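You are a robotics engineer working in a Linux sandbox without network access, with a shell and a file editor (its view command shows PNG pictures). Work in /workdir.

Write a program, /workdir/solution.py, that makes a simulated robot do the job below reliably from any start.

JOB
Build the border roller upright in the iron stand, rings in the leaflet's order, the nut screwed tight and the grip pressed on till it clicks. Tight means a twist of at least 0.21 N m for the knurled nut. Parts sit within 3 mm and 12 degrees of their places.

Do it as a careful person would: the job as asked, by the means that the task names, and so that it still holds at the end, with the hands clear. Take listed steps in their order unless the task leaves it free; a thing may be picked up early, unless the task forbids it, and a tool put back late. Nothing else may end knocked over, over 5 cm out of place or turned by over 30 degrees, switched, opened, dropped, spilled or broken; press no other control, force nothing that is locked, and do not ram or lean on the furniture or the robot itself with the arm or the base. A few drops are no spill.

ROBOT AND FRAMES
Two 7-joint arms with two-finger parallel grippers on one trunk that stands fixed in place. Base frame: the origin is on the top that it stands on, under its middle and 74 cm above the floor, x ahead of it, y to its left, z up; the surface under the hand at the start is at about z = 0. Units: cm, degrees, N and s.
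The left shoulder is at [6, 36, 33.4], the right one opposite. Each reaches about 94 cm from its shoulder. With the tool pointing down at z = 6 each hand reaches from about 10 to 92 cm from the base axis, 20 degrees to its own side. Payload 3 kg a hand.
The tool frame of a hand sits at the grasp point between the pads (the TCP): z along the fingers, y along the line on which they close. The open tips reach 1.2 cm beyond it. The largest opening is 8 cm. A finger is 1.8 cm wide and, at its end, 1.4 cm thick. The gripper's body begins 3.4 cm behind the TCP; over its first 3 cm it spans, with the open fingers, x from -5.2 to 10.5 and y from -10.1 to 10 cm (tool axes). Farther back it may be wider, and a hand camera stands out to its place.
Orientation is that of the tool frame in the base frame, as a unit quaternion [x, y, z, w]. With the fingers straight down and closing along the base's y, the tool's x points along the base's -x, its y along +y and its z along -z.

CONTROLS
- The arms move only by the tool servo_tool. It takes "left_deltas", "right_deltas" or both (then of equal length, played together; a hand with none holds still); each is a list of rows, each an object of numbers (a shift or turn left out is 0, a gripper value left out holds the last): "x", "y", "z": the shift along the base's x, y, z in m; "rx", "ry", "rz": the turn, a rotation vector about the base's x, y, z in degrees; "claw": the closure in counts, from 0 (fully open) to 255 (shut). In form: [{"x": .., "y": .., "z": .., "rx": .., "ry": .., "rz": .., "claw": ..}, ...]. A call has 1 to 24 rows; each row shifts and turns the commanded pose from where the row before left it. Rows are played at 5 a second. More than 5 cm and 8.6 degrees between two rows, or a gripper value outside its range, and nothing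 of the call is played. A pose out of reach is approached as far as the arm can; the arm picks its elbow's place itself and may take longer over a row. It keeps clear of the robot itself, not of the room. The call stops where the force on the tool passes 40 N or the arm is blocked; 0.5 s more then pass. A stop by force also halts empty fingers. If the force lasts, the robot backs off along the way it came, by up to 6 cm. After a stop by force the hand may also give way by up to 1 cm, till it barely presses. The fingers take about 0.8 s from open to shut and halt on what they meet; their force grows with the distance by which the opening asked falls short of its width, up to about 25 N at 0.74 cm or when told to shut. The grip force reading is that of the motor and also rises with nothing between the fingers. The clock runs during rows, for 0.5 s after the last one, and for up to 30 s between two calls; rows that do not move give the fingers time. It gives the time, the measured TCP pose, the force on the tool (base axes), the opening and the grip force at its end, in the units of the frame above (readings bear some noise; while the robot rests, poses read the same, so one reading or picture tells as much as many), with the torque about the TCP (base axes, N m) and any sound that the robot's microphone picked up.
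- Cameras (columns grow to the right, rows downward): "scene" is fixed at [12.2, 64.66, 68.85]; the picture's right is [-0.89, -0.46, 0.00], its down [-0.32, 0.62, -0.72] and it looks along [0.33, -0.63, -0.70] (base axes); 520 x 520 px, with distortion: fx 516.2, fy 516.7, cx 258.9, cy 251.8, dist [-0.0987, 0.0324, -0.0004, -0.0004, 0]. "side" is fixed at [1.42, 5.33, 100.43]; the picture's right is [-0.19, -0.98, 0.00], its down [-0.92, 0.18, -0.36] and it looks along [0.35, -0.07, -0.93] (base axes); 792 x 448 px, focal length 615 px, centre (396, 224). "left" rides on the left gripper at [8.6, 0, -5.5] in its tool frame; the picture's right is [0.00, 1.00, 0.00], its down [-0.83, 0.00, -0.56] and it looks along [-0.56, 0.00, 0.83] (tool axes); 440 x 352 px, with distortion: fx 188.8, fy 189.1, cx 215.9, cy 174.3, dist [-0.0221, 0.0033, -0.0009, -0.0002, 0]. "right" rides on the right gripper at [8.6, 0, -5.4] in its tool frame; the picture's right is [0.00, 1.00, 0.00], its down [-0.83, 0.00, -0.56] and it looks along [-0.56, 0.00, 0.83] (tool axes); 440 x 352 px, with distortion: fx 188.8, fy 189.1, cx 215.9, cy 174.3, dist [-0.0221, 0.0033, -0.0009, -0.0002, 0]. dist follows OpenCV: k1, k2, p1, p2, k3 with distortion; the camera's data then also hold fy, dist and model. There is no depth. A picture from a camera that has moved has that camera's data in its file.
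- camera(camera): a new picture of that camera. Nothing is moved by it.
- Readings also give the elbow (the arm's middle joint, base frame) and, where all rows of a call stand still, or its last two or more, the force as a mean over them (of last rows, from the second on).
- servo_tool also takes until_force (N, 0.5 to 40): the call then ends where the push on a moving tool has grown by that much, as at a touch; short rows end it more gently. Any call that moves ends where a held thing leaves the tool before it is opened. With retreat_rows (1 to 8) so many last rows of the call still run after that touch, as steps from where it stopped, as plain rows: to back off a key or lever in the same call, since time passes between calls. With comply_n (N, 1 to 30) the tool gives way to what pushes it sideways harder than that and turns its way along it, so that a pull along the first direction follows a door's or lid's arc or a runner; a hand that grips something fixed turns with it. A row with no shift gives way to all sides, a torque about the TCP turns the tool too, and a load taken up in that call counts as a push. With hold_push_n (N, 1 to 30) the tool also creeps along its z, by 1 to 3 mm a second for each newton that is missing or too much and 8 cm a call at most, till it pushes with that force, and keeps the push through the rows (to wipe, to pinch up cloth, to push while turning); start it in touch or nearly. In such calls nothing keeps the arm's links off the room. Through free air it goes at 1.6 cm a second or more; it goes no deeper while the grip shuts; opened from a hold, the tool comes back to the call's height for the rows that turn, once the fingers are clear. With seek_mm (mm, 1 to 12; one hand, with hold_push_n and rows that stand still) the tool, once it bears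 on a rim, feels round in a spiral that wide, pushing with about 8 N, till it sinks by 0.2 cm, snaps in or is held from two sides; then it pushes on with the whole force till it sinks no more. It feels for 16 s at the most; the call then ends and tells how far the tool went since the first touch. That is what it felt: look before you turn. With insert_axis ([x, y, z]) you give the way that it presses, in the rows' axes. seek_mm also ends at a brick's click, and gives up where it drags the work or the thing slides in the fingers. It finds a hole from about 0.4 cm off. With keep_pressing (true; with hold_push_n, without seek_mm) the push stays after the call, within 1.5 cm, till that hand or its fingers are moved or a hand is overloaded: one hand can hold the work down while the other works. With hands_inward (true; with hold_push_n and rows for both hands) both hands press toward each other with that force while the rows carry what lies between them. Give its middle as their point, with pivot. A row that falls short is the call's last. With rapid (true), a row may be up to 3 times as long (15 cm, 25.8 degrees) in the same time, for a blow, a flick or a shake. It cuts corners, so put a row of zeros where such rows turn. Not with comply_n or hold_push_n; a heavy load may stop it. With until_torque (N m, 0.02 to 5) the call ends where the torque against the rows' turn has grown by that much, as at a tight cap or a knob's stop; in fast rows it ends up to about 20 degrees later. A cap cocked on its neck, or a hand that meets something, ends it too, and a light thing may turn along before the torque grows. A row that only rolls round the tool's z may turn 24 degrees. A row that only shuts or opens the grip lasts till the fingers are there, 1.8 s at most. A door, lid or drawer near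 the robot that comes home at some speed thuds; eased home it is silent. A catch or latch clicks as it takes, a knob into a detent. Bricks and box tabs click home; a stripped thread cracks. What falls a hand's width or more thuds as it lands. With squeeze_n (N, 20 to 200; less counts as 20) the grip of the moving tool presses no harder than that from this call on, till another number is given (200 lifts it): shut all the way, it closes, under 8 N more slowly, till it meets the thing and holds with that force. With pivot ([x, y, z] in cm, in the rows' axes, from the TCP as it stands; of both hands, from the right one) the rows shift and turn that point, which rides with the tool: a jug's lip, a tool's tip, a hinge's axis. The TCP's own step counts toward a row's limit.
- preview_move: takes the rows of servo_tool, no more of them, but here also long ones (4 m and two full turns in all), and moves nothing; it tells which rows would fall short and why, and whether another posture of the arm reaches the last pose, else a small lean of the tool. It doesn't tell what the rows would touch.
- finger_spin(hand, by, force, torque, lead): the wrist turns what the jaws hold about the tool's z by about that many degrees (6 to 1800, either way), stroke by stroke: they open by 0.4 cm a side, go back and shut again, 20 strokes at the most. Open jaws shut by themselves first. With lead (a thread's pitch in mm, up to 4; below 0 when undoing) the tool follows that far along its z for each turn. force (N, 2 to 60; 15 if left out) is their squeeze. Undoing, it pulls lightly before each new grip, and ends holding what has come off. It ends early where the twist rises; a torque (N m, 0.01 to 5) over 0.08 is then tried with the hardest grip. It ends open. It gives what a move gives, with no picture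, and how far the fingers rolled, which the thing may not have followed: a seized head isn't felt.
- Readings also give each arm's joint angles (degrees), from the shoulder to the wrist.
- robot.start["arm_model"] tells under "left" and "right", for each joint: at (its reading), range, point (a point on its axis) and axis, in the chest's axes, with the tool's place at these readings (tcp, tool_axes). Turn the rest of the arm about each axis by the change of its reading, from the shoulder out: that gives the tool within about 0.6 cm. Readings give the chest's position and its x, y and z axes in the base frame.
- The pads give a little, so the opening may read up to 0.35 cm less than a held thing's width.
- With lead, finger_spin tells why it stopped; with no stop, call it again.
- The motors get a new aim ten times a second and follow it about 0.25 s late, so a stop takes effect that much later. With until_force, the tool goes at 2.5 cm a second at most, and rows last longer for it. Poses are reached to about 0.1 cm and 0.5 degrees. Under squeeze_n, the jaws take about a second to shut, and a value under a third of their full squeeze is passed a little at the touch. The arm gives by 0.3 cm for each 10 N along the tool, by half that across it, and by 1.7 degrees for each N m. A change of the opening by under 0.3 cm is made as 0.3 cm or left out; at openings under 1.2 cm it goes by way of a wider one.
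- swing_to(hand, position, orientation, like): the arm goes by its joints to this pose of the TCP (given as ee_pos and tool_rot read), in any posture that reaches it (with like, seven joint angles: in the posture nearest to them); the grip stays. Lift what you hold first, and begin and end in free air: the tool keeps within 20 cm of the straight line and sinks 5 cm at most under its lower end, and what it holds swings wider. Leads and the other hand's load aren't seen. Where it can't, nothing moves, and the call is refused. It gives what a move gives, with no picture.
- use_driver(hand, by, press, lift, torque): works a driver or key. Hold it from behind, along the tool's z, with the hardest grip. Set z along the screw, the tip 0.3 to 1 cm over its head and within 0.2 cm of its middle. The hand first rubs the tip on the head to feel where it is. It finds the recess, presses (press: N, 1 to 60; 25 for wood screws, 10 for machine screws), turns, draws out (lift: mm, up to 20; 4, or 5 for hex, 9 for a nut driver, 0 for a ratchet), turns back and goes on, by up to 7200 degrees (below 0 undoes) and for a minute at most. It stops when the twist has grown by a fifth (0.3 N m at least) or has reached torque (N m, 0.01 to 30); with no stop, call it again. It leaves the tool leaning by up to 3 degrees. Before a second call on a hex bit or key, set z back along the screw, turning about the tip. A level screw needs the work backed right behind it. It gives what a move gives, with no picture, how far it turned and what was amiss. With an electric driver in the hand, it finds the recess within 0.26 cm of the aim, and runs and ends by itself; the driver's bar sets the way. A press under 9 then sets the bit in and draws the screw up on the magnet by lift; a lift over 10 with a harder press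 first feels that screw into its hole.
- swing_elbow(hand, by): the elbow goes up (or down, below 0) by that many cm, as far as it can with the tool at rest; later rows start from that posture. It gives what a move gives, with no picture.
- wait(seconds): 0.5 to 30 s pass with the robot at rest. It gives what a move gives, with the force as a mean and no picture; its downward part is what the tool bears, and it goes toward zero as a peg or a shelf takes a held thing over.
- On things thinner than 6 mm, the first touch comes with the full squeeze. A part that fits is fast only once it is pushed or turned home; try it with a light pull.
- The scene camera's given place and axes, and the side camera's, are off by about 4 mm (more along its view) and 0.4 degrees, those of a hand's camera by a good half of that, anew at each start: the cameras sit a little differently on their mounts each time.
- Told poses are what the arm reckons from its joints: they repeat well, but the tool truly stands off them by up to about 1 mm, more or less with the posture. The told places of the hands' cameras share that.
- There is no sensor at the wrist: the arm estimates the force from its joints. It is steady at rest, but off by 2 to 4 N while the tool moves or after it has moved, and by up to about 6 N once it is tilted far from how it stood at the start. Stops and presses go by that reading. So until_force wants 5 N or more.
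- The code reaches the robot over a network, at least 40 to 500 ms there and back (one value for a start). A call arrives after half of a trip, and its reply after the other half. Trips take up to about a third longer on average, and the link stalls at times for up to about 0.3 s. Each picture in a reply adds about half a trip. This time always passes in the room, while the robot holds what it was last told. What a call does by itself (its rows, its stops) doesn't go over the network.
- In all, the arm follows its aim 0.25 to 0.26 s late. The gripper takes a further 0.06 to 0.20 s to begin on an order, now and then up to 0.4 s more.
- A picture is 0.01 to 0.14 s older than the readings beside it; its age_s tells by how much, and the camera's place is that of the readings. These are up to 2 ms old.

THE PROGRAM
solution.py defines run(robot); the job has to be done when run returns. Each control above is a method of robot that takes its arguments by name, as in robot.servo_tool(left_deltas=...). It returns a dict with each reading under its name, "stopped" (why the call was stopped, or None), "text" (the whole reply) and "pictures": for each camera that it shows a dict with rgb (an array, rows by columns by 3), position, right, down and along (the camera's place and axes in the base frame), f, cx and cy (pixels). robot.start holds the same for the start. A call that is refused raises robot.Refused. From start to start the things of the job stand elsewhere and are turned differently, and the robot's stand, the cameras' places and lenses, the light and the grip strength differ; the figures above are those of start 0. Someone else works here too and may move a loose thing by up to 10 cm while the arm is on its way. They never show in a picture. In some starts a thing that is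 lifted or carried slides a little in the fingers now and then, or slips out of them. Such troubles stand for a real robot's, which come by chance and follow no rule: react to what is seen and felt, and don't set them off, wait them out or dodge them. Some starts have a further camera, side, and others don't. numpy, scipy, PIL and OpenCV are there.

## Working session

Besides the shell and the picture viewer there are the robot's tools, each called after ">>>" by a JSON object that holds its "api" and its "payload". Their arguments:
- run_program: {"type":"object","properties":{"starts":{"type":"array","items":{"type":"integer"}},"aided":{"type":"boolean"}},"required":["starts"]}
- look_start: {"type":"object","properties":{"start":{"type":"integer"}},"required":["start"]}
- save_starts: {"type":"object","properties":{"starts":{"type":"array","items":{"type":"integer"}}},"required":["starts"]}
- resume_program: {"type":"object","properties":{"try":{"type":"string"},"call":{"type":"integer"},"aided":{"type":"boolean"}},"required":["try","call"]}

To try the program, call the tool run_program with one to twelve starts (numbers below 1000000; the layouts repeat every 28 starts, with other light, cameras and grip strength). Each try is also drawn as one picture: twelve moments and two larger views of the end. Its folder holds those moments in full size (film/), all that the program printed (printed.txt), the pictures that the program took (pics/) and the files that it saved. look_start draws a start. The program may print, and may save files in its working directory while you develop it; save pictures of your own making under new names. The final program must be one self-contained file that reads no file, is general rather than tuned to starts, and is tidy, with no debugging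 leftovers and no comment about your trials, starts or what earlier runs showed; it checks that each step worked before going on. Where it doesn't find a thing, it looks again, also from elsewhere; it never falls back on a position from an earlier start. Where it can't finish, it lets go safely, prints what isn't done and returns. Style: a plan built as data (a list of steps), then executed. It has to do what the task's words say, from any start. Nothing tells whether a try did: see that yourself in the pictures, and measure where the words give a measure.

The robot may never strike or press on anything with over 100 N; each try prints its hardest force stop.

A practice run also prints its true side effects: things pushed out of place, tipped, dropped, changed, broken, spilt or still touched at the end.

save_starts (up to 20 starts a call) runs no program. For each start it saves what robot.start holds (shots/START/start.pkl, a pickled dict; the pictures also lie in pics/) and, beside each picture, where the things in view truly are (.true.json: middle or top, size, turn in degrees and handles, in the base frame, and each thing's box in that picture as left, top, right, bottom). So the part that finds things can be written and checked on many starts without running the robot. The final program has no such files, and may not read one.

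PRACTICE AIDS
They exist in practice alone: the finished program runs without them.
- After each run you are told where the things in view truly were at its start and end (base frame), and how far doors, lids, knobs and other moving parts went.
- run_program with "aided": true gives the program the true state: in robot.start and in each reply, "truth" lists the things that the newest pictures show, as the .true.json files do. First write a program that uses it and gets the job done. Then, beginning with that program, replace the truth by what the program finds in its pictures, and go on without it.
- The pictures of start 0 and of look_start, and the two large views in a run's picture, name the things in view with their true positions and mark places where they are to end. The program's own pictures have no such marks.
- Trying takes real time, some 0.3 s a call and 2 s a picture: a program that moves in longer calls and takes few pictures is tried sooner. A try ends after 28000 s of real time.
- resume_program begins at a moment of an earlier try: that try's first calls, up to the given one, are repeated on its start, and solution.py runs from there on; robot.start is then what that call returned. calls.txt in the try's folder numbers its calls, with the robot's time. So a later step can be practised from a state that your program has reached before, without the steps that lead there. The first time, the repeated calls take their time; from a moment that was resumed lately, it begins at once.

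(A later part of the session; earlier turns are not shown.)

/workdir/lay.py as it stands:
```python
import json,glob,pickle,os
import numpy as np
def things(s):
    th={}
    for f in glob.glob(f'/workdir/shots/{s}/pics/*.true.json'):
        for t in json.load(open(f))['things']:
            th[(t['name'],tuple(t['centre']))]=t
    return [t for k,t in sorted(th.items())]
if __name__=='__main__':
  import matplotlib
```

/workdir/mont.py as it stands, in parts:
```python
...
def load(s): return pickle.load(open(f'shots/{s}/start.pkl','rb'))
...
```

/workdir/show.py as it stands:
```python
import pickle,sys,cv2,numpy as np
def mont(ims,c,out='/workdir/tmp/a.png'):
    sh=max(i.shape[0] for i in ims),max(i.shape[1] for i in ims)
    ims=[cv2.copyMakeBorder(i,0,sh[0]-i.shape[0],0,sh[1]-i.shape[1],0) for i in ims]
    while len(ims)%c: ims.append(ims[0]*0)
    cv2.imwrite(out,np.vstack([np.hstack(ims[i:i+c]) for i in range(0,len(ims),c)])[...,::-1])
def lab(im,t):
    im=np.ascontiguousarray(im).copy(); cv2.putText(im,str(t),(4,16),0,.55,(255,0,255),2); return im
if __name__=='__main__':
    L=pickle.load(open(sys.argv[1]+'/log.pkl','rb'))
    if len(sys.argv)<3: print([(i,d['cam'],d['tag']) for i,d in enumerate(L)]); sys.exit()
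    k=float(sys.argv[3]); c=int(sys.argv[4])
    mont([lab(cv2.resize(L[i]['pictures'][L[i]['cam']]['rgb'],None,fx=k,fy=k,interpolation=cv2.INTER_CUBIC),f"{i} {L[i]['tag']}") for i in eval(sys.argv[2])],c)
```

View /workdir/tmp/a.png

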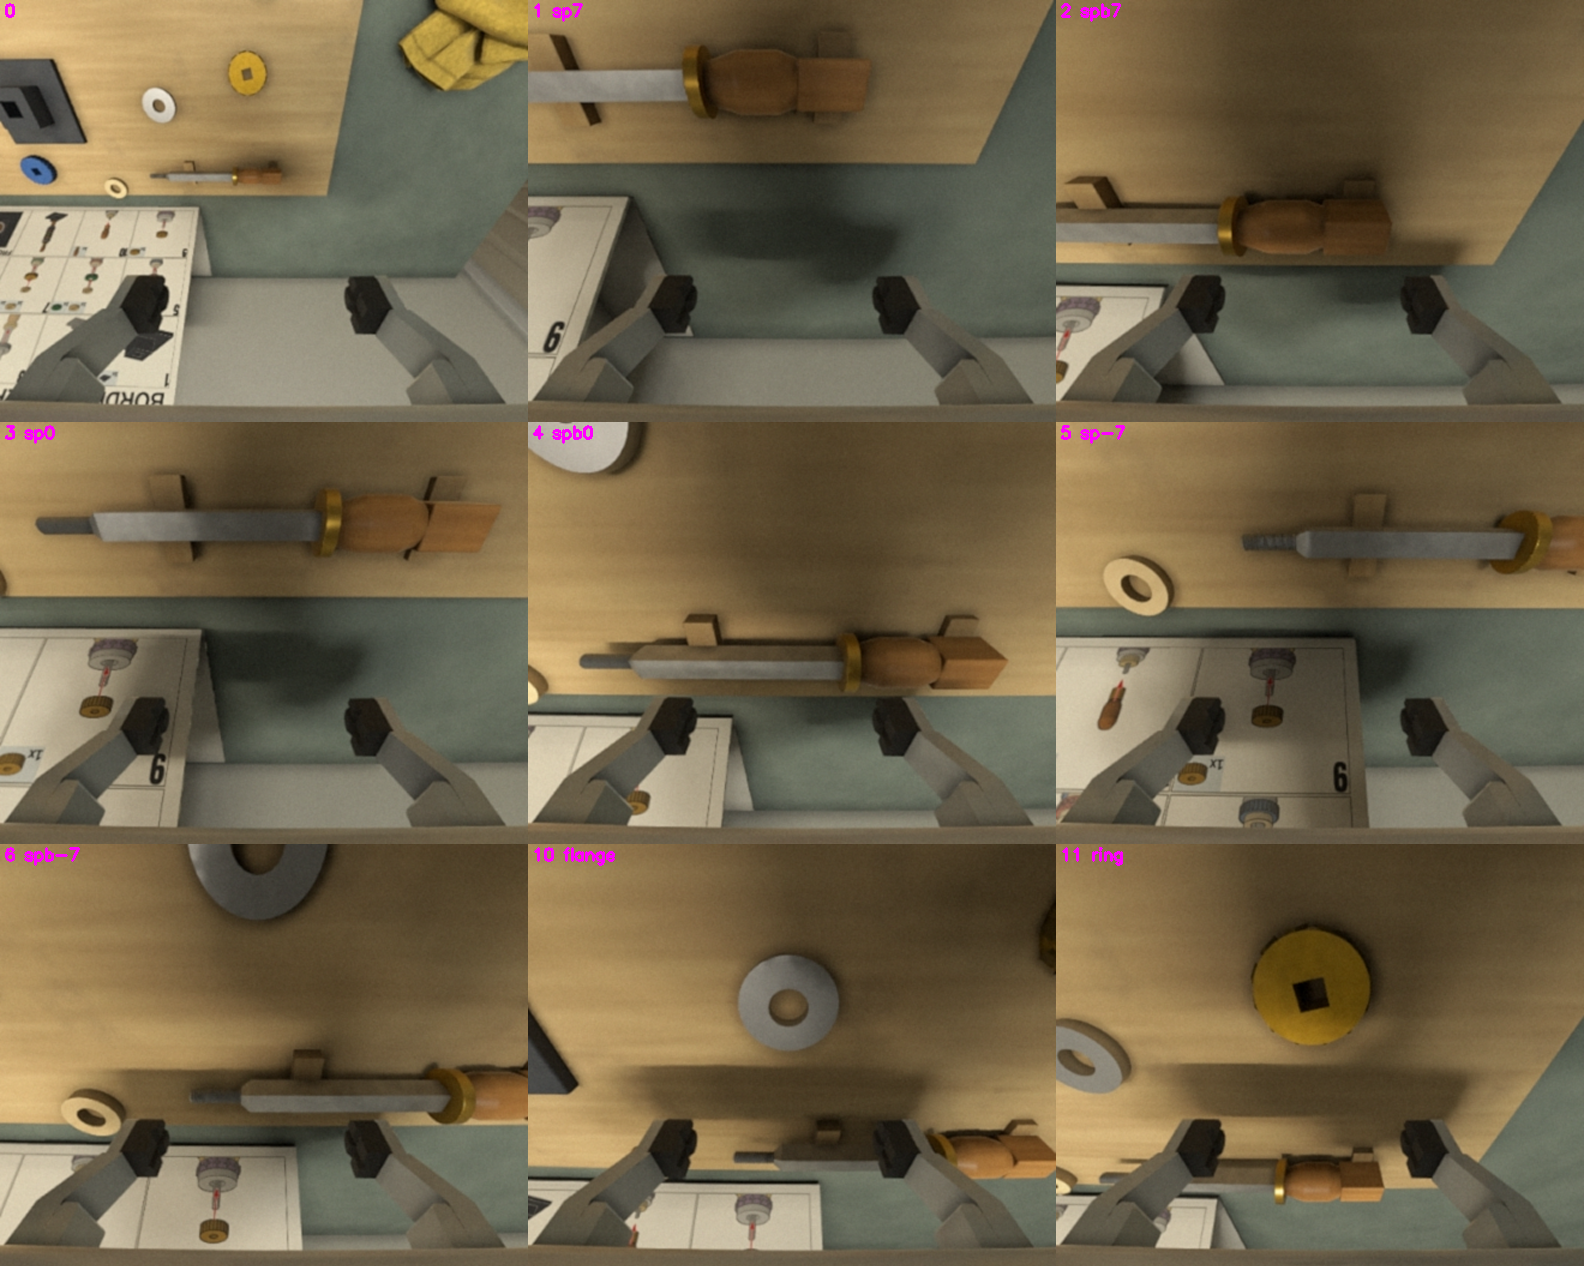

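```bash
cd /workdir; python3 show.py runs/005_start0 "[14,15,16,18,19,22,23,24,26]" 1.2 3
```

```text
(no output)
```

View /workdir/tmp/a.png

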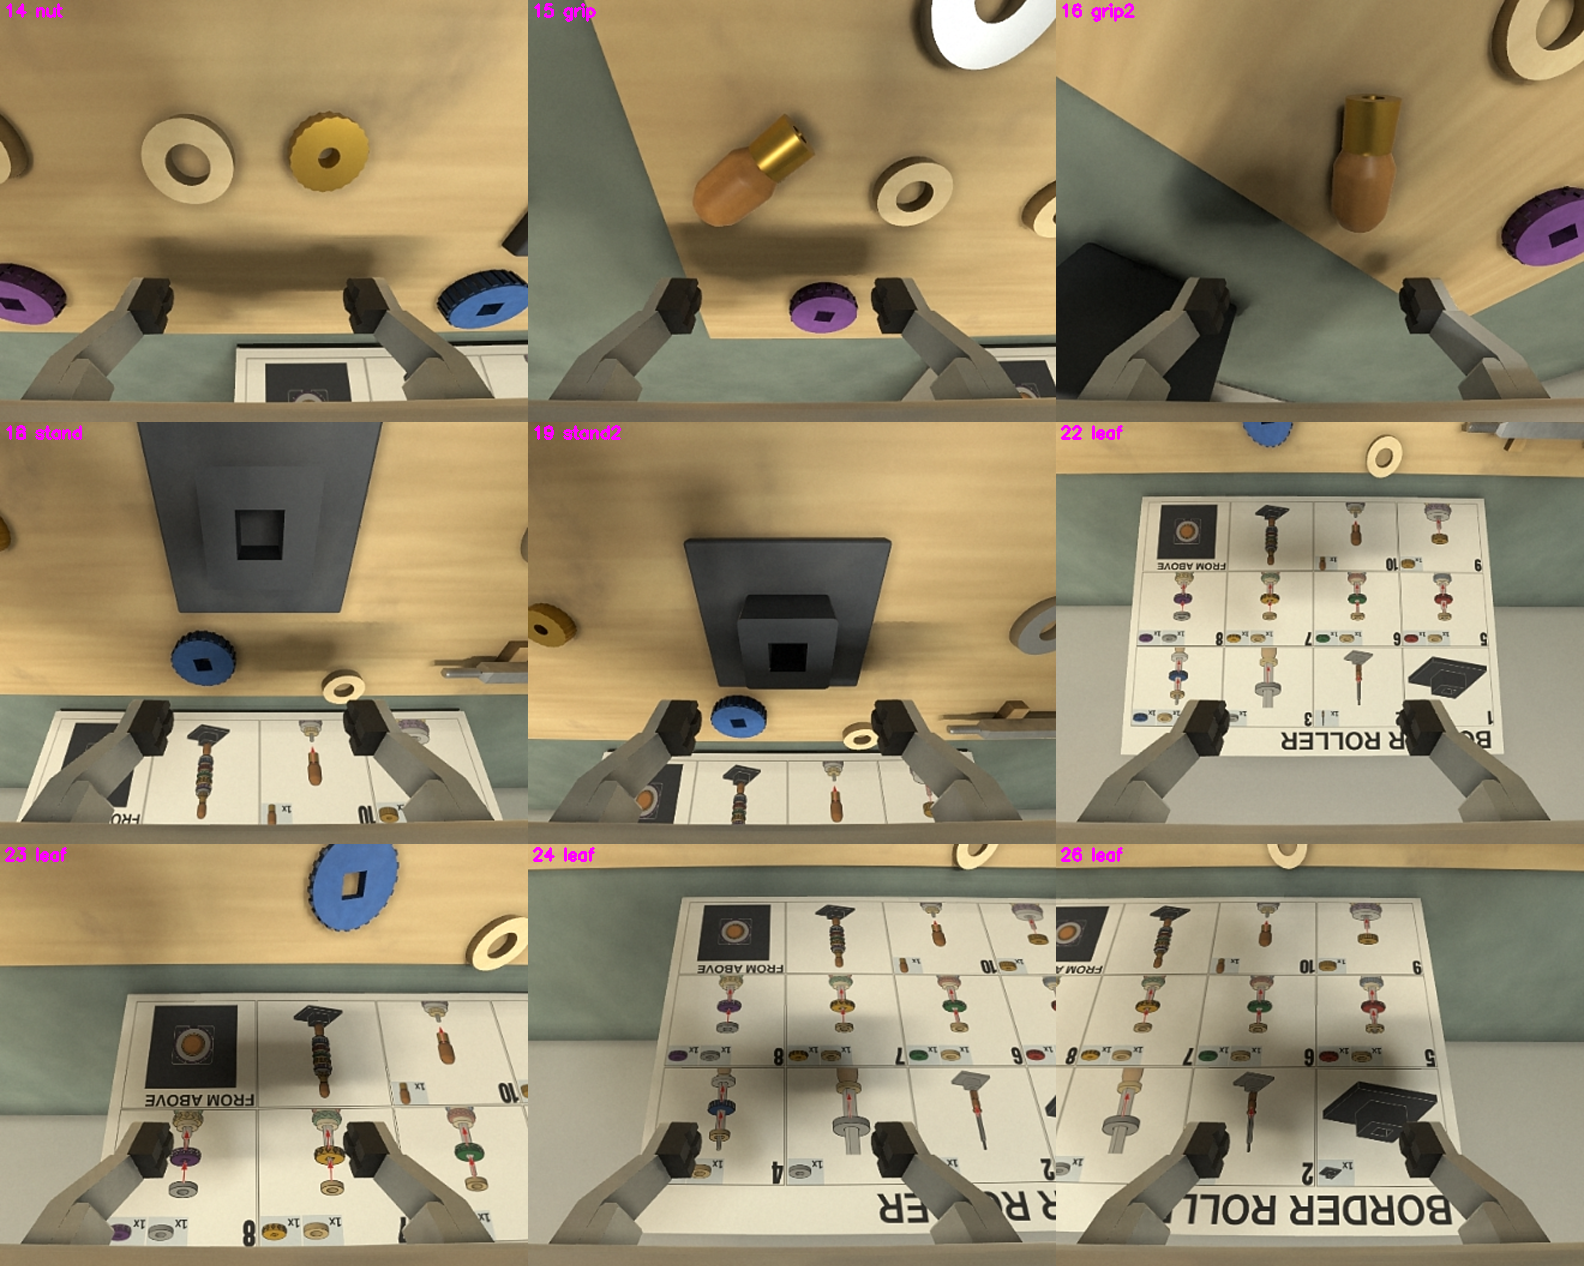

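```bash
cd /workdir; cat > geo.py <<'E'
import numpy as np,cv2,pickle
class Cam:
    def __init__(s,p):
        s.rgb=p['rgb']; s.c=np.array(p['position'],float)
        R=np.array([p['right'],p['down'],p['along']],float); u,_,v=np.linalg.svd(R); s.R=u@v
        s.K=np.array([[p['f'],0,p['cx']],[0,p.get('fy',p['f']),p['cy']],[0,0,1.]]); s.d=np.array(p.get('dist',np.zeros(5)),float)
    def proj(s,P):
        q=(np.asarray(P,float)-s.c)@s.R.T; z=np.maximum(q[...,2],1e-3); x=q[...,0]/z;y=q[...,1]/z; r=np.minimum(x*x+y*y,4)
        k1,k2,p1,p2,k3=s.d; g=1+r*(k1+r*(k2+r*k3))
        return np.stack([(x*g+2*p1*x*y+p2*(r+2*x*x))*s.K[0,0]+s.K[0,2],(y*g+p1*(r+2*y*y)+2*p2*x*y)*s.K[1,1]+s.K[1,2]],-1)
    def ray(s,uv):
        n=cv2.undistortPoints(np.array(uv,float).reshape(-1,1,2),s.K,s.d).reshape(-1,2)
        return np.c_[n,np.ones(len(n))]@s.R
    def hit(s,uv,z):
        r=s.ray(uv); return s.c+r*((z-s.c[2])/r[:,2:])
def rect(cam,c,ex,ey,w,h,k,grid=True):
    u=(np.arange(int(w*k))-w*k/2)/k; v=(np.arange(int(h*k))-h*k/2)/k
    P=np.array(c)+u[None,:,None]*np.array(ex)+v[:,None,None]*np.array(ey)
    m=cam.proj(P).astype(np.float32); im=cv2.remap(cam.rgb,m[...,0],m[...,1],cv2.INTER_CUBIC)
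    im=(255*(im/255.)**.7).astype(np.uint8)
    if grid:
        for a in np.arange(-int(w/2),w/2+.1,1):
            for b in np.arange(-int(h/2),h/2+.1,1):
                cv2.circle(im,(int(round((a+w/2)*k)),int(round((b+h/2)*k))),2 if a==0 or b==0 else 1,(0,255,255),-1)
    return im
def cams(run):
    L=pickle.load(open(f'/workdir/runs/{run}/log.pkl','rb')); return L,[Cam(d['pictures'][d['cam']]) for d in L]
E
python3 - <<'E'
from geo import *; from show import *
L,C=cams('005_start0')
ex,ey=[0,1,0],[1,0,0]
a=[rect(C[3],[47.5,23,2.2],ex,ey,24,5,64),rect(C[1],[47.5,23,2.2],ex,ey,24,5,64),rect(C[5],[47.5,23,2.2],ex,ey,24,5,64)]
b=np.hstack([rect(C[10],[37.2,16.1,1.4],ex,ey,6,6,64),rect(C[11],[33.4,28.5,1.8],ex,ey,6,6,64),rect(C[14],[37.4,-23.9,1.4],ex,ey,6,6,64),rect(C[14],[37,-18.4,1.6],ex,ey,6,6,64)])
t=np.radians(129)
c=np.hstack([rect(C[18],[37,-2,4.4],ex,ey,7,7,64),rect(C[19],[37,-2,4.4],ex,ey,7,7,64),rect(C[15],[35.1,-40.6,1.9],[np.cos(t),np.sin(t),0],[np.sin(t),-np.cos(t),0],10,7,64)])
cv2.imwrite('tmp/a.png',np.vstack(a+[b,c])[...,::-1])
E
```

```text
(no output)
```

View /workdir/tmp/a.png

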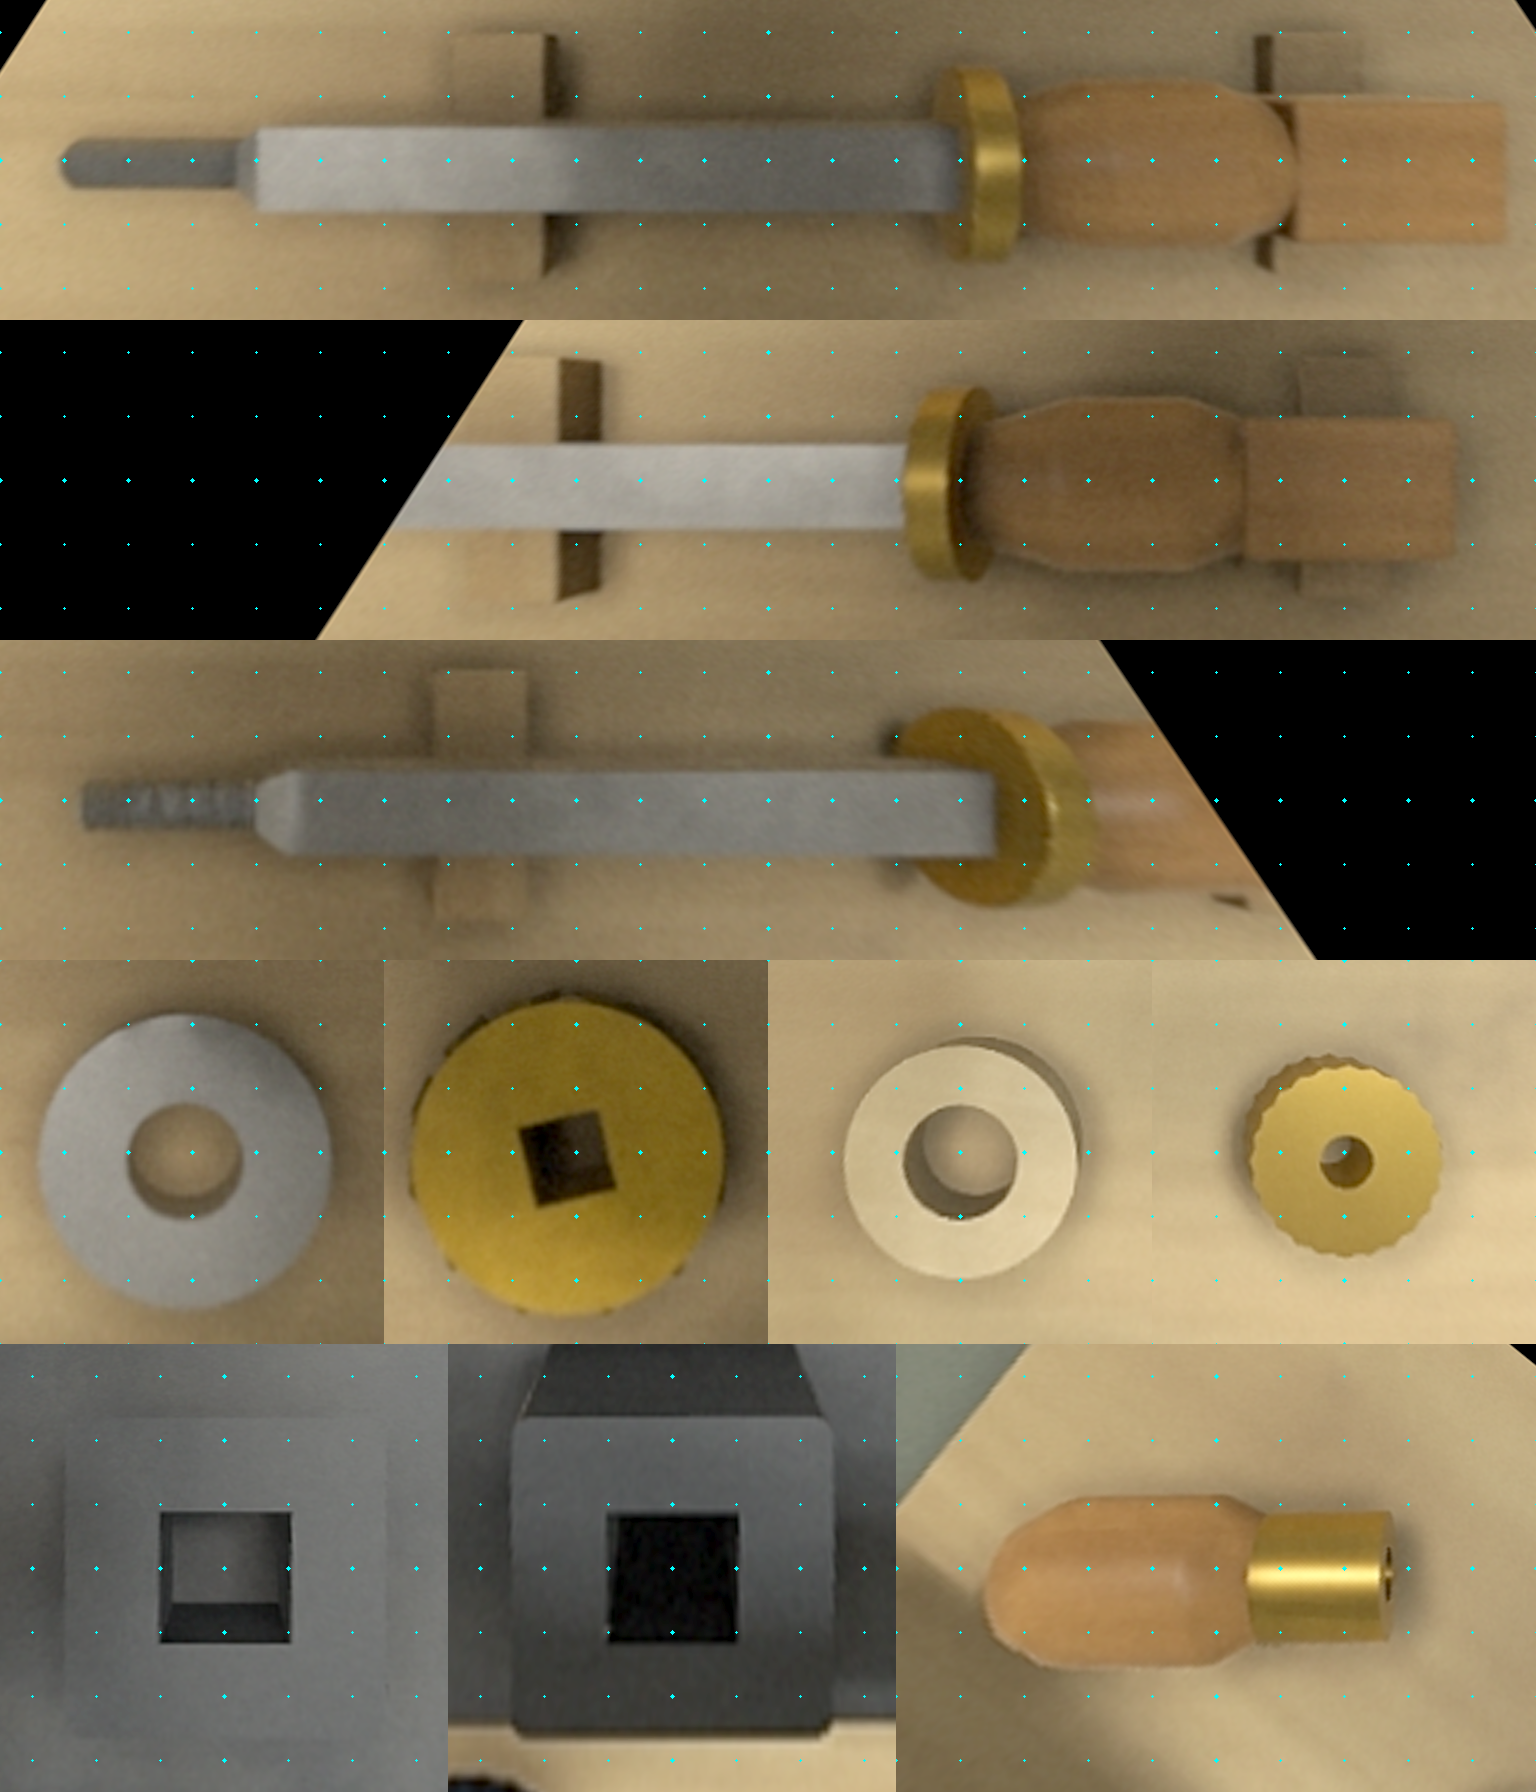

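>>> {"api": "save_starts", "payload": {"starts": [28,56,30,58,1000,1001,1002,1003,5004,5005,5006,5007,900008,900009]}}

```text
shots/28: start.pkl, pics/000_scene.true.json, pics/000_right.true.json, pics/000_left.true.json, pics/000_side.true.json
shots/56: start.pkl, pics/000_scene.true.json, pics/000_right.true.json, pics/000_left.true.json, pics/000_side.true.json
shots/30: start.pkl, pics/000_scene.true.json, pics/000_right.true.json, pics/000_left.true.json, pics/000_side.true.json
shots/58: start.pkl, pics/000_scene.true.json, pics/000_right.true.json, pics/000_left.true.json, pics/000_side.true.json
shots/1000: start.pkl, pics/000_scene.true.json, pics/000_right.true.json, pics/000_left.true.json, pics/000_side.true.json
shots/1001: start.pkl, pics/000_scene.true.json, pics/000_right.true.json, pics/000_left.true.json, pics/000_side.true.json
shots/1002: start.pkl, pics/000_scene.true.json, pics/000_right.true.json, pics/000_left.true.json, pics/000_side.true.json
shots/1003: start.pkl, pics/000_scene.true.json, pics/000_right.true.json, pics/000_left.true.json, pics/000_side.true.json
shots/5004: start.pkl, pics/000_scene.true.json, pics/000_right.true.json, pics/000_left.true.json, pics/000_side.true.json
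shots/5005: start.pkl, pics/000_scene.true.json, pics/000_right.true.json, pics/000_left.true.json, pics/000_side.true.json
shots/5006: start.pkl, pics/000_scene.true.json, pics/000_right.true.json, pics/000_left.true.json, pics/000_side.true.json
shots/5007: start.pkl, pics/000_scene.true.json, pics/000_right.true.json, pics/000_left.true.json, pics/000_side.true.json
shots/900008: start.pkl, pics/000_scene.true.json, pics/000_right.true.json, pics/000_left.true.json, pics/000_side.true.json
shots/900009: start.pkl, pics/000_scene.true.json, pics/000_right.true.json, pics/000_left.true.json, pics/000_side.true.json
```

```bash
cd /workdir; python3 - <<'E'
from lay import things
import numpy as np,pickle
for s in (0,28,56,2,30,58,1000,20,1001,21,900008,900008%28):
    T=things(s); d=pickle.load(open(f'shots/{s}/start.pkl','rb'))
    print(s,list(d['pictures']),d['left_ee_pos'],[(t['centre'][:2],t['yaw']) for t in T[:5]])
rows=[]
for s in range(28):
    T=things(s); st=[t for t in T if t['name']=='iron stand'][0]['centre']
    for t in T:
        if t['name'] in('iron stand','border roller leaflet'):continue
        c=np.array(t['centre'][:2]); dl,dr=np.hypot(*(c-[6,36])),np.hypot(*(c-[6,-36]))
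        nn=min(np.hypot(*(c-u['centre'][:2])) for u in T if u is not t)
        rows.append((s,t['name'],c.tolist(),round(min(dl,dr),1),round(max(dl,dr),1),round(np.hypot(*(c-st[:2])),1),round(nn,1),round(np.hypot(*c),1)))
print('near shoulder');[print(*r) for r in sorted(rows,key=lambda r:r[3])[:22]]
print(sum(r[3]<25 for r in rows),sum(r[3]<30 for r in rows),len(rows))
print('near stand');[print(*r) for r in sorted(rows,key=lambda r:r[5])[:10]]
print('near other');[print(*r) for r in sorted(rows,key=lambda r:r[6])[:8]]
print('near post');[print(*r) for r in sorted(rows,key=lambda r:r[7])[:5]]
E
python3 - <<'E'
import sys; sys.path.insert(0,'/workdir')
import pickle,cv2
from show import *
mont([lab(pickle.load(open(f'/workdir/shots/{s}/start.pkl','rb'))['pictures']['side']['rgb'],s) for s in (9,10,11,13,16,19,23,27)],2)
E
```

```text
0 ['scene', 'right', 'left', 'side'] [60.25, 22.79, 25.18] [([46.9, -6.4], 97.0), ([64.2, -2.0], -90.0), ([46.3, -36.3], 79.0), ([33.4, 28.5], -77.0), ([17.6, 12.8], 71.0)]
28 ['scene', 'right', 'left', 'side'] [56.39, 16.8, 30.39] [([46.9, -6.4], 97.0), ([64.2, -2.0], -90.0), ([46.3, -36.3], 79.0), ([33.4, 28.5], -77.0), ([17.6, 12.8], 71.0)]
56 ['scene', 'right', 'left', 'side'] [55.31, 17.46, 29.45] [([46.9, -6.4], 97.0), ([64.2, -2.0], -90.0), ([46.3, -36.3], 80.0), ([33.4, 28.5], -76.0), ([17.6, 12.8], 71.0)]
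2 ['scene', 'right', 'left', 'side'] [48.45, 2.69, 28.13] [([39.9, -28.4], -60.0), ([59.2, -7.0], -90.0), ([20.1, -44.4], -19.0), ([9.7, 10.9], -32.0), ([30.9, 26.1], -122.0)]
30 ['scene', 'right', 'left', 'side'] [59.55, 4.16, 25.52] [([39.9, -28.4], -60.0), ([59.2, -7.0], -90.0), ([20.1, -44.4], -19.0), ([9.7, 10.9], -32.0), ([30.9, 26.1], -122.0)]
58 ['scene', 'right', 'left', 'side'] [58.62, 2.06, 31.98] [([39.9, -28.4], -60.0), ([59.2, -7.0], -90.0), ([20.1, -44.4], -19.0), ([9.7, 10.9], -32.0), ([30.9, 26.1], -122.0)]
1000 ['scene', 'right', 'left', 'side'] [56.3, 14.83, 29.62] [([38.8, -24.3], -82.0), ([64.7, -5.3], -91.0), ([48.8, -37.6], -176.0), ([31.6, 16.1], -75.0), ([35.6, 35.1], 60.0)]
20 ['scene', 'right', 'left', 'side'] [52.96, 10.64, 33.14] [([38.8, -24.3], -82.0), ([64.7, -5.3], -91.0), ([48.8, -37.6], -176.0), ([31.6, 16.1], -75.0), ([35.6, 35.1], 60.0)]
1001 ['scene', 'right', 'left', 'side'] [48.42, -3.49, 28.62] [([38.0, -33.5], -82.0), ([64.2, -12.0], -90.0), ([22.9, -44.1], -44.0), ([20.8, 6.4], 49.0), ([25.3, 22.2], 68.0)]
21 ['scene', 'right', 'left', 'side'] [55.05, -3.02, 26.99] [([38.0, -33.5], -82.0), ([64.2, -12.0], -90.0), ([22.9, -44.1], -44.0), ([20.8, 6.4], 49.0), ([25.3, 22.2], 68.0)]
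900008 ['scene', 'right', 'left', 'side'] [56.53, 19.07, 28.0] [([49.7, -14.9], 52.0), ([64.8, 8.5], -89.0), ([32.4, -32.6], -91.0), ([26.3, 18.6], 16.0), ([36.2, 35.3], 6.0)]
4 ['scene', 'right', 'left', 'side'] [50.03, 14.54, 35.61] [([49.7, -14.9], 52.0), ([64.8, 8.5], -89.0), ([32.4, -32.6], -91.0), ([26.3, 18.6], 16.0), ([36.2, 35.3], 5.0)]
near shoulder
27 wooden spacer [12.3, 26.0] 11.8 62.3 39.4 13.3 28.8
2 wooden spacer [8.1, 24.2] 12.0 60.2 41.5 13.4 25.5
12 wooden spacer [13.6, 25.6] 12.9 62.1 32.5 14.9 29.0
2 wooden spacer [17.2, -28.9] 13.3 65.9 23.8 15.8 33.6
24 wooden spacer [16.9, 25.7] 15.0 62.7 38.8 18.6 30.8
25 wooden spacer [20.7, -32.5] 15.1 70.1 26.2 12.4 38.5
6 wooden spacer [20.6, 30.2] 15.7 67.8 36.1 13.1 36.6
7 wooden spacer [21.0, 30.8] 15.9 68.5 36.5 14.8 37.3
14 wooden grip [22.1, -35.5] 16.1 73.3 39.8 7.5 41.8
7 metal flange [20.6, -28.8] 16.3 66.4 31.4 11.1 35.4
16 wooden spacer [21.7, -31.8] 16.3 69.6 39.5 18.9 38.5
2 cross ring [20.1, -44.4] 16.4 81.6 36.3 11.9 48.7
24 metal flange [22.4, -35.5] 16.4 73.4 33.7 8.9 42.0
14 dot ring [22.4, 34.0] 16.5 71.9 32.5 13.2 40.7
17 wooden spacer [16.4, 23.1] 16.6 60.0 30.8 10.3 28.3
13 diamond ring [15.6, 21.8] 17.1 58.6 32.0 9.1 26.8
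24 cross ring [20.6, -44.9] 17.1 82.2 42.9 9.6 49.4
8 cross ring [22.5, -43.0] 17.9 80.7 33.9 11.8 48.5
22 cross ring [20.5, -46.6] 18.0 83.9 38.9 11.4 50.9
22 wooden spacer [23.6, -32.2] 18.0 70.4 24.8 9.1 39.9
5 dot ring [16.1, 21.0] 18.1 57.9 31.1 10.0 26.5
9 wooden spacer [23.5, -41.0] 18.2 79.0 35.4 5.7 47.3
86 141 392
near stand
19 wooden spacer [46.4, -1.5] 53.1 55.1 9.4 9.4 46.4
20 wooden spacer [39.1, 6.4] 44.4 53.8 9.4 9.4 39.6
7 wooden spacer [37.3, -11.6] 39.7 57.0 9.6 9.6 39.1
15 wooden spacer [38.1, -11.6] 40.3 57.4 9.7 9.7 39.8
21 knurled nut [43.0, -5.1] 48.2 55.3 9.8 8.2 43.3
4 wooden spacer [39.7, -11.5] 41.7 58.2 9.9 9.7 41.3
7 wooden spacer [46.6, 0.6] 53.9 54.7 9.9 9.9 46.6
3 leaf ring [27.4, -4.6] 38.0 45.9 10.1 10.1 27.8
22 leaf ring [27.1, -14.5] 30.1 54.7 10.3 10.3 30.7
23 knurled nut [44.3, -3.5] 50.2 55.0 10.4 8.1 44.4
near other
0 knurled nut [37.0, -18.4] 35.6 62.6 16.4 5.5 41.3
0 wooden spacer [37.4, -23.9] 33.7 67.6 21.9 5.5 44.4
6 wooden grip [38.4, -28.9] 33.2 72.5 26.9 5.7 48.1
6 wooden spacer [36.9, -34.4] 30.9 76.9 32.4 5.7 50.4
9 wooden grip [29.0, -39.4] 23.2 78.8 31.6 5.7 48.9
9 wooden spacer [23.5, -41.0] 18.2 79.0 35.4 5.7 47.3
26 wooden grip [35.5, -16.5] 35.4 60.2 16.7 5.9 39.1
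26 wooden spacer [38.7, -11.6] 40.8 57.7 11.8 5.9 40.4
near post
24 dot ring [8.9, 6.0] 30.1 42.1 32.5 16.7 10.7
1 wooden spacer [9.7, 8.7] 27.5 44.9 34.3 17.8 13.0
8 wooden spacer [13.7, 0.4] 36.4 37.2 30.3 11.6 13.7
2 diamond ring [9.7, 10.9] 25.4 47.0 30.3 13.4 14.6
2 leaf ring [12.7, -7.6] 29.2 44.1 19.1 18.7 14.8
```

View /workdir/tmp/a.png

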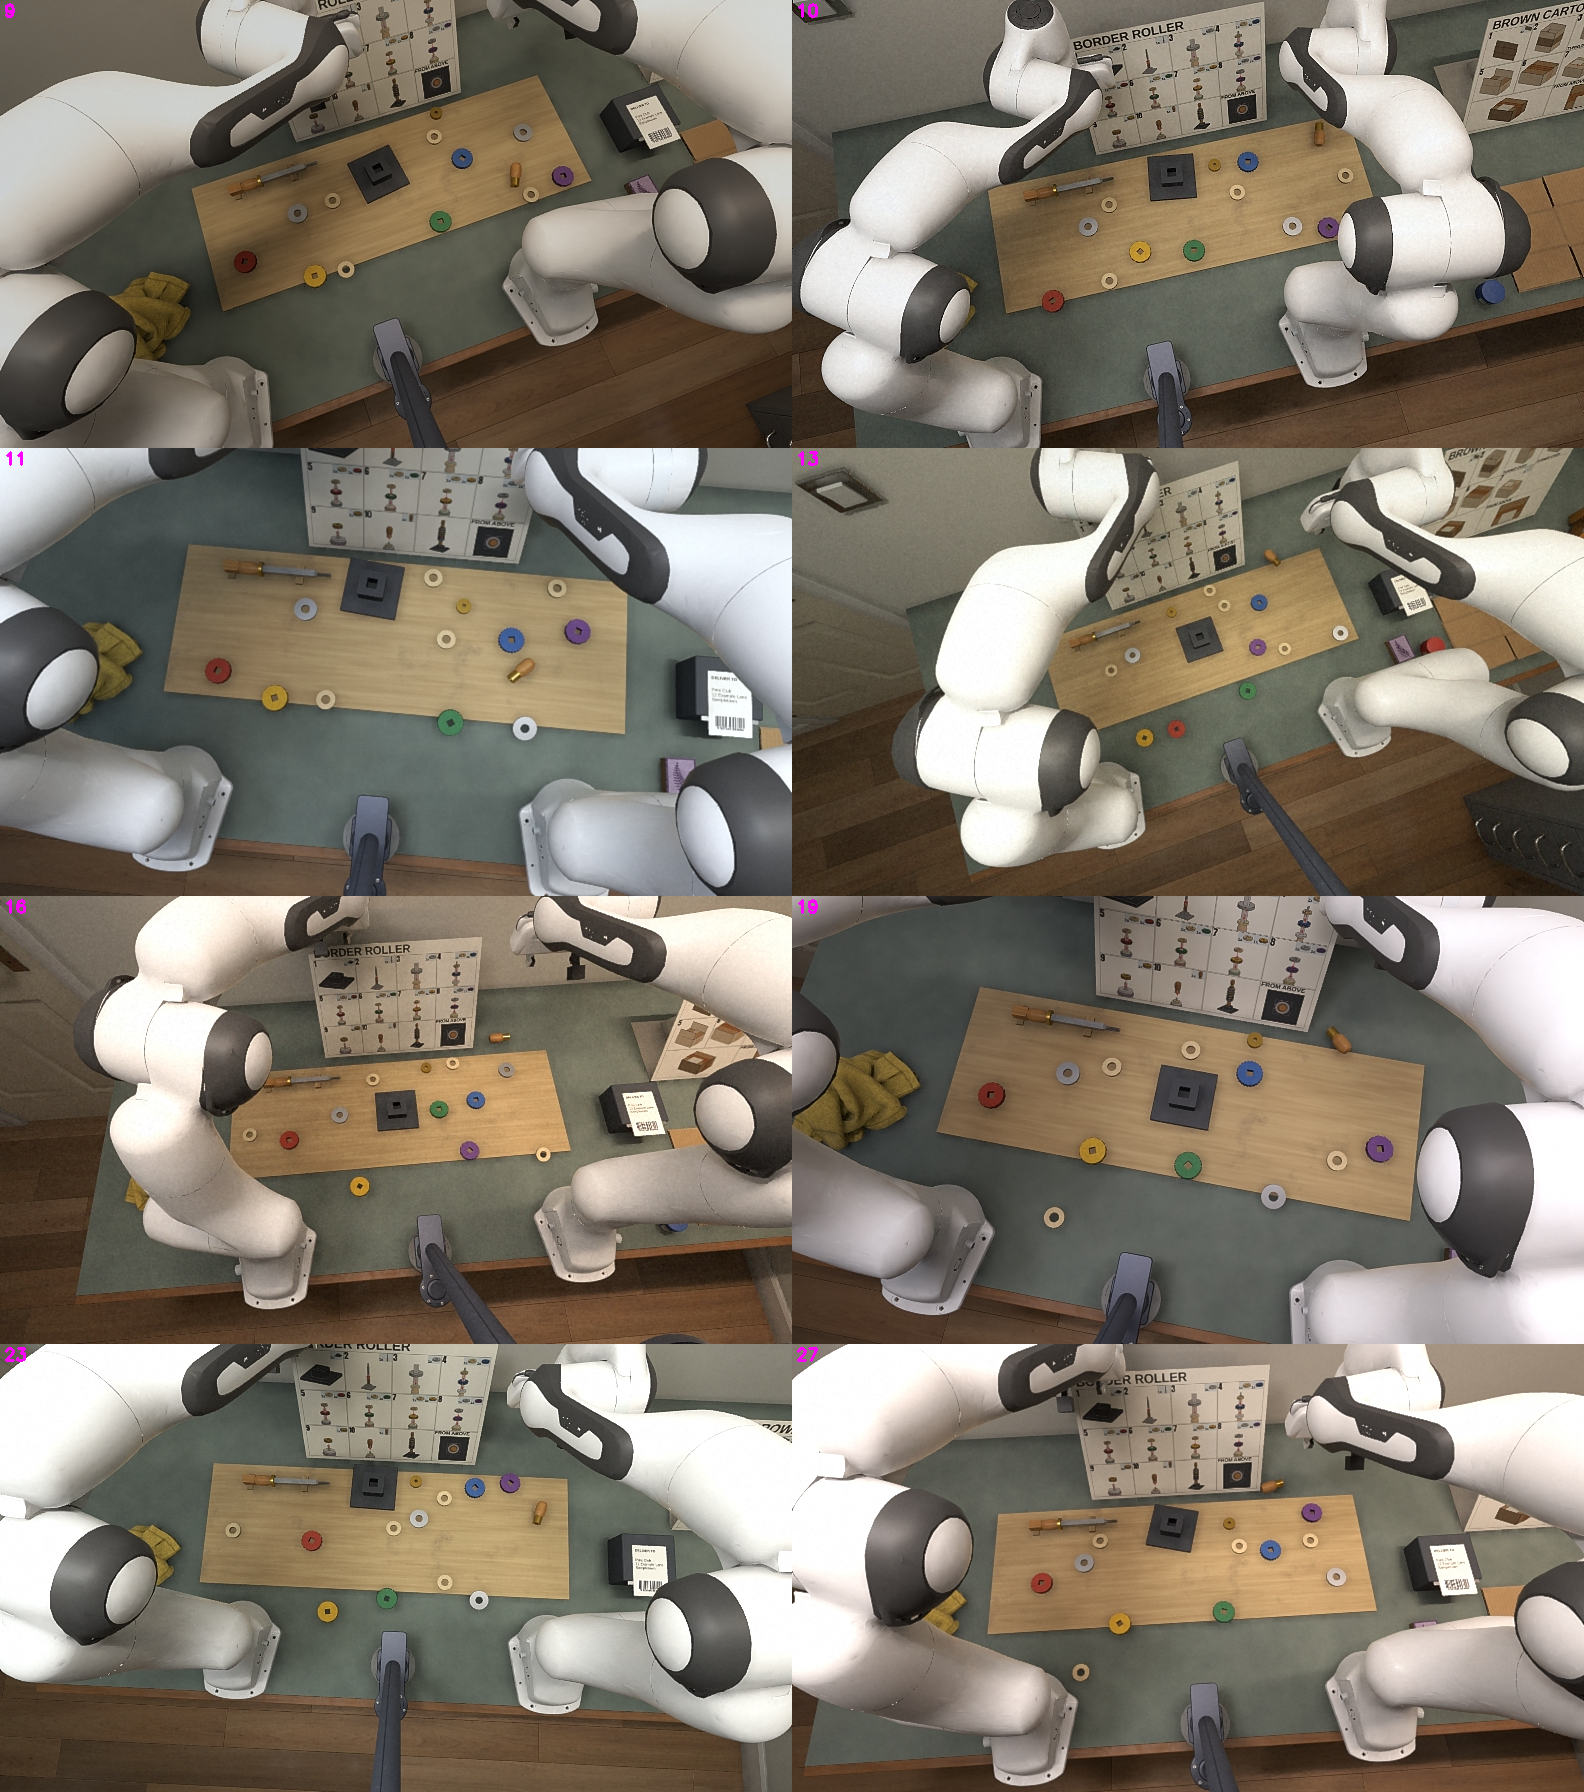

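```bash
cd /workdir; cat > tmp/ov.py <<'E'
import sys; sys.path.insert(0,'/workdir')
from geo import *; from show import *
from scipy.spatial.transform import Rotation as Rot
def spheres(m,hand,mir):
    P=np.array(m['point'])+[0,0,33.4]; A=np.array(m['axis']); sg=-1 if hand=='left' else 1
    up=A[2]*sg; fore=A[4]*sg; tz=A[6]*sg
    s=-1 if (hand=='left' and mir) else 1
    S,E,W=P[0],P[3],P[4]; a2,a4,a6=A[1]*s,A[3]*s,A[5]*s
    K=W-38.4*fore; J=P[6]-10.7*tz
    o=[(S-[0,0,z],r) for z,r in((12,6),(18,6),(24,7))]
    o+=[(S+a2*k,6) for k in(-7.5,-3,3,7.5)]+[(S+up*k,6) for k in(12,17,22)]
    o+=[(E+a4*k,5.5) for k in(-6,-2,2,6)]+[(K+fore*k,6) for k in (6,11,16)]
    o+=[(W-fore*18+a6*5,5),(W-fore*12+a6*8,3.8),(W-fore*6+a6*8.5,4),(W+a6*7.5,5.5),(W+a6*2,5.5),(W-a6*0,5.5),(J-tz*3,5),(J+tz*2,5),(J+tz*7,4.8)]
    return o
ims=[]
for s,c in((1,'side'),(2,'side'),(16,'side'),(13,'side'),(8,'scene'),(2,'scene'),(1,'scene'),(4,'scene')):
    d=pickle.load(open(f'/workdir/shots/{s}/start.pkl','rb')); cam=Cam(d['pictures'][c]); im=cam.rgb.copy()
    for h in('left','right'):
        for p,r in spheres(d['arm_model'][h],h,True):
            z=(p-cam.c)@cam.R[2]
            if z>12: cv2.circle(im,tuple(np.round(cam.proj(p)).astype(int).tolist()),int(r*cam.K[0,0]/z),(255,0,0) if h=='left' else (0,0,255),1)
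    for x in range(-10,21,5):
        for y in range(-50,51,5):
            cv2.circle(im,tuple(np.round(cam.proj([x,y,0])).astype(int).tolist()),2 if x==0 or y==0 else 1,(255,255,0),-1)
    ims.append(lab(im,s))
mont(ims[:4],2); mont([cv2.resize(i,None,fx=1.5,fy=1.5) for i in ims[4:]],2,'/workdir/tmp/b.png')
E
python3 tmp/ov.py
```

```text
(no output)
```

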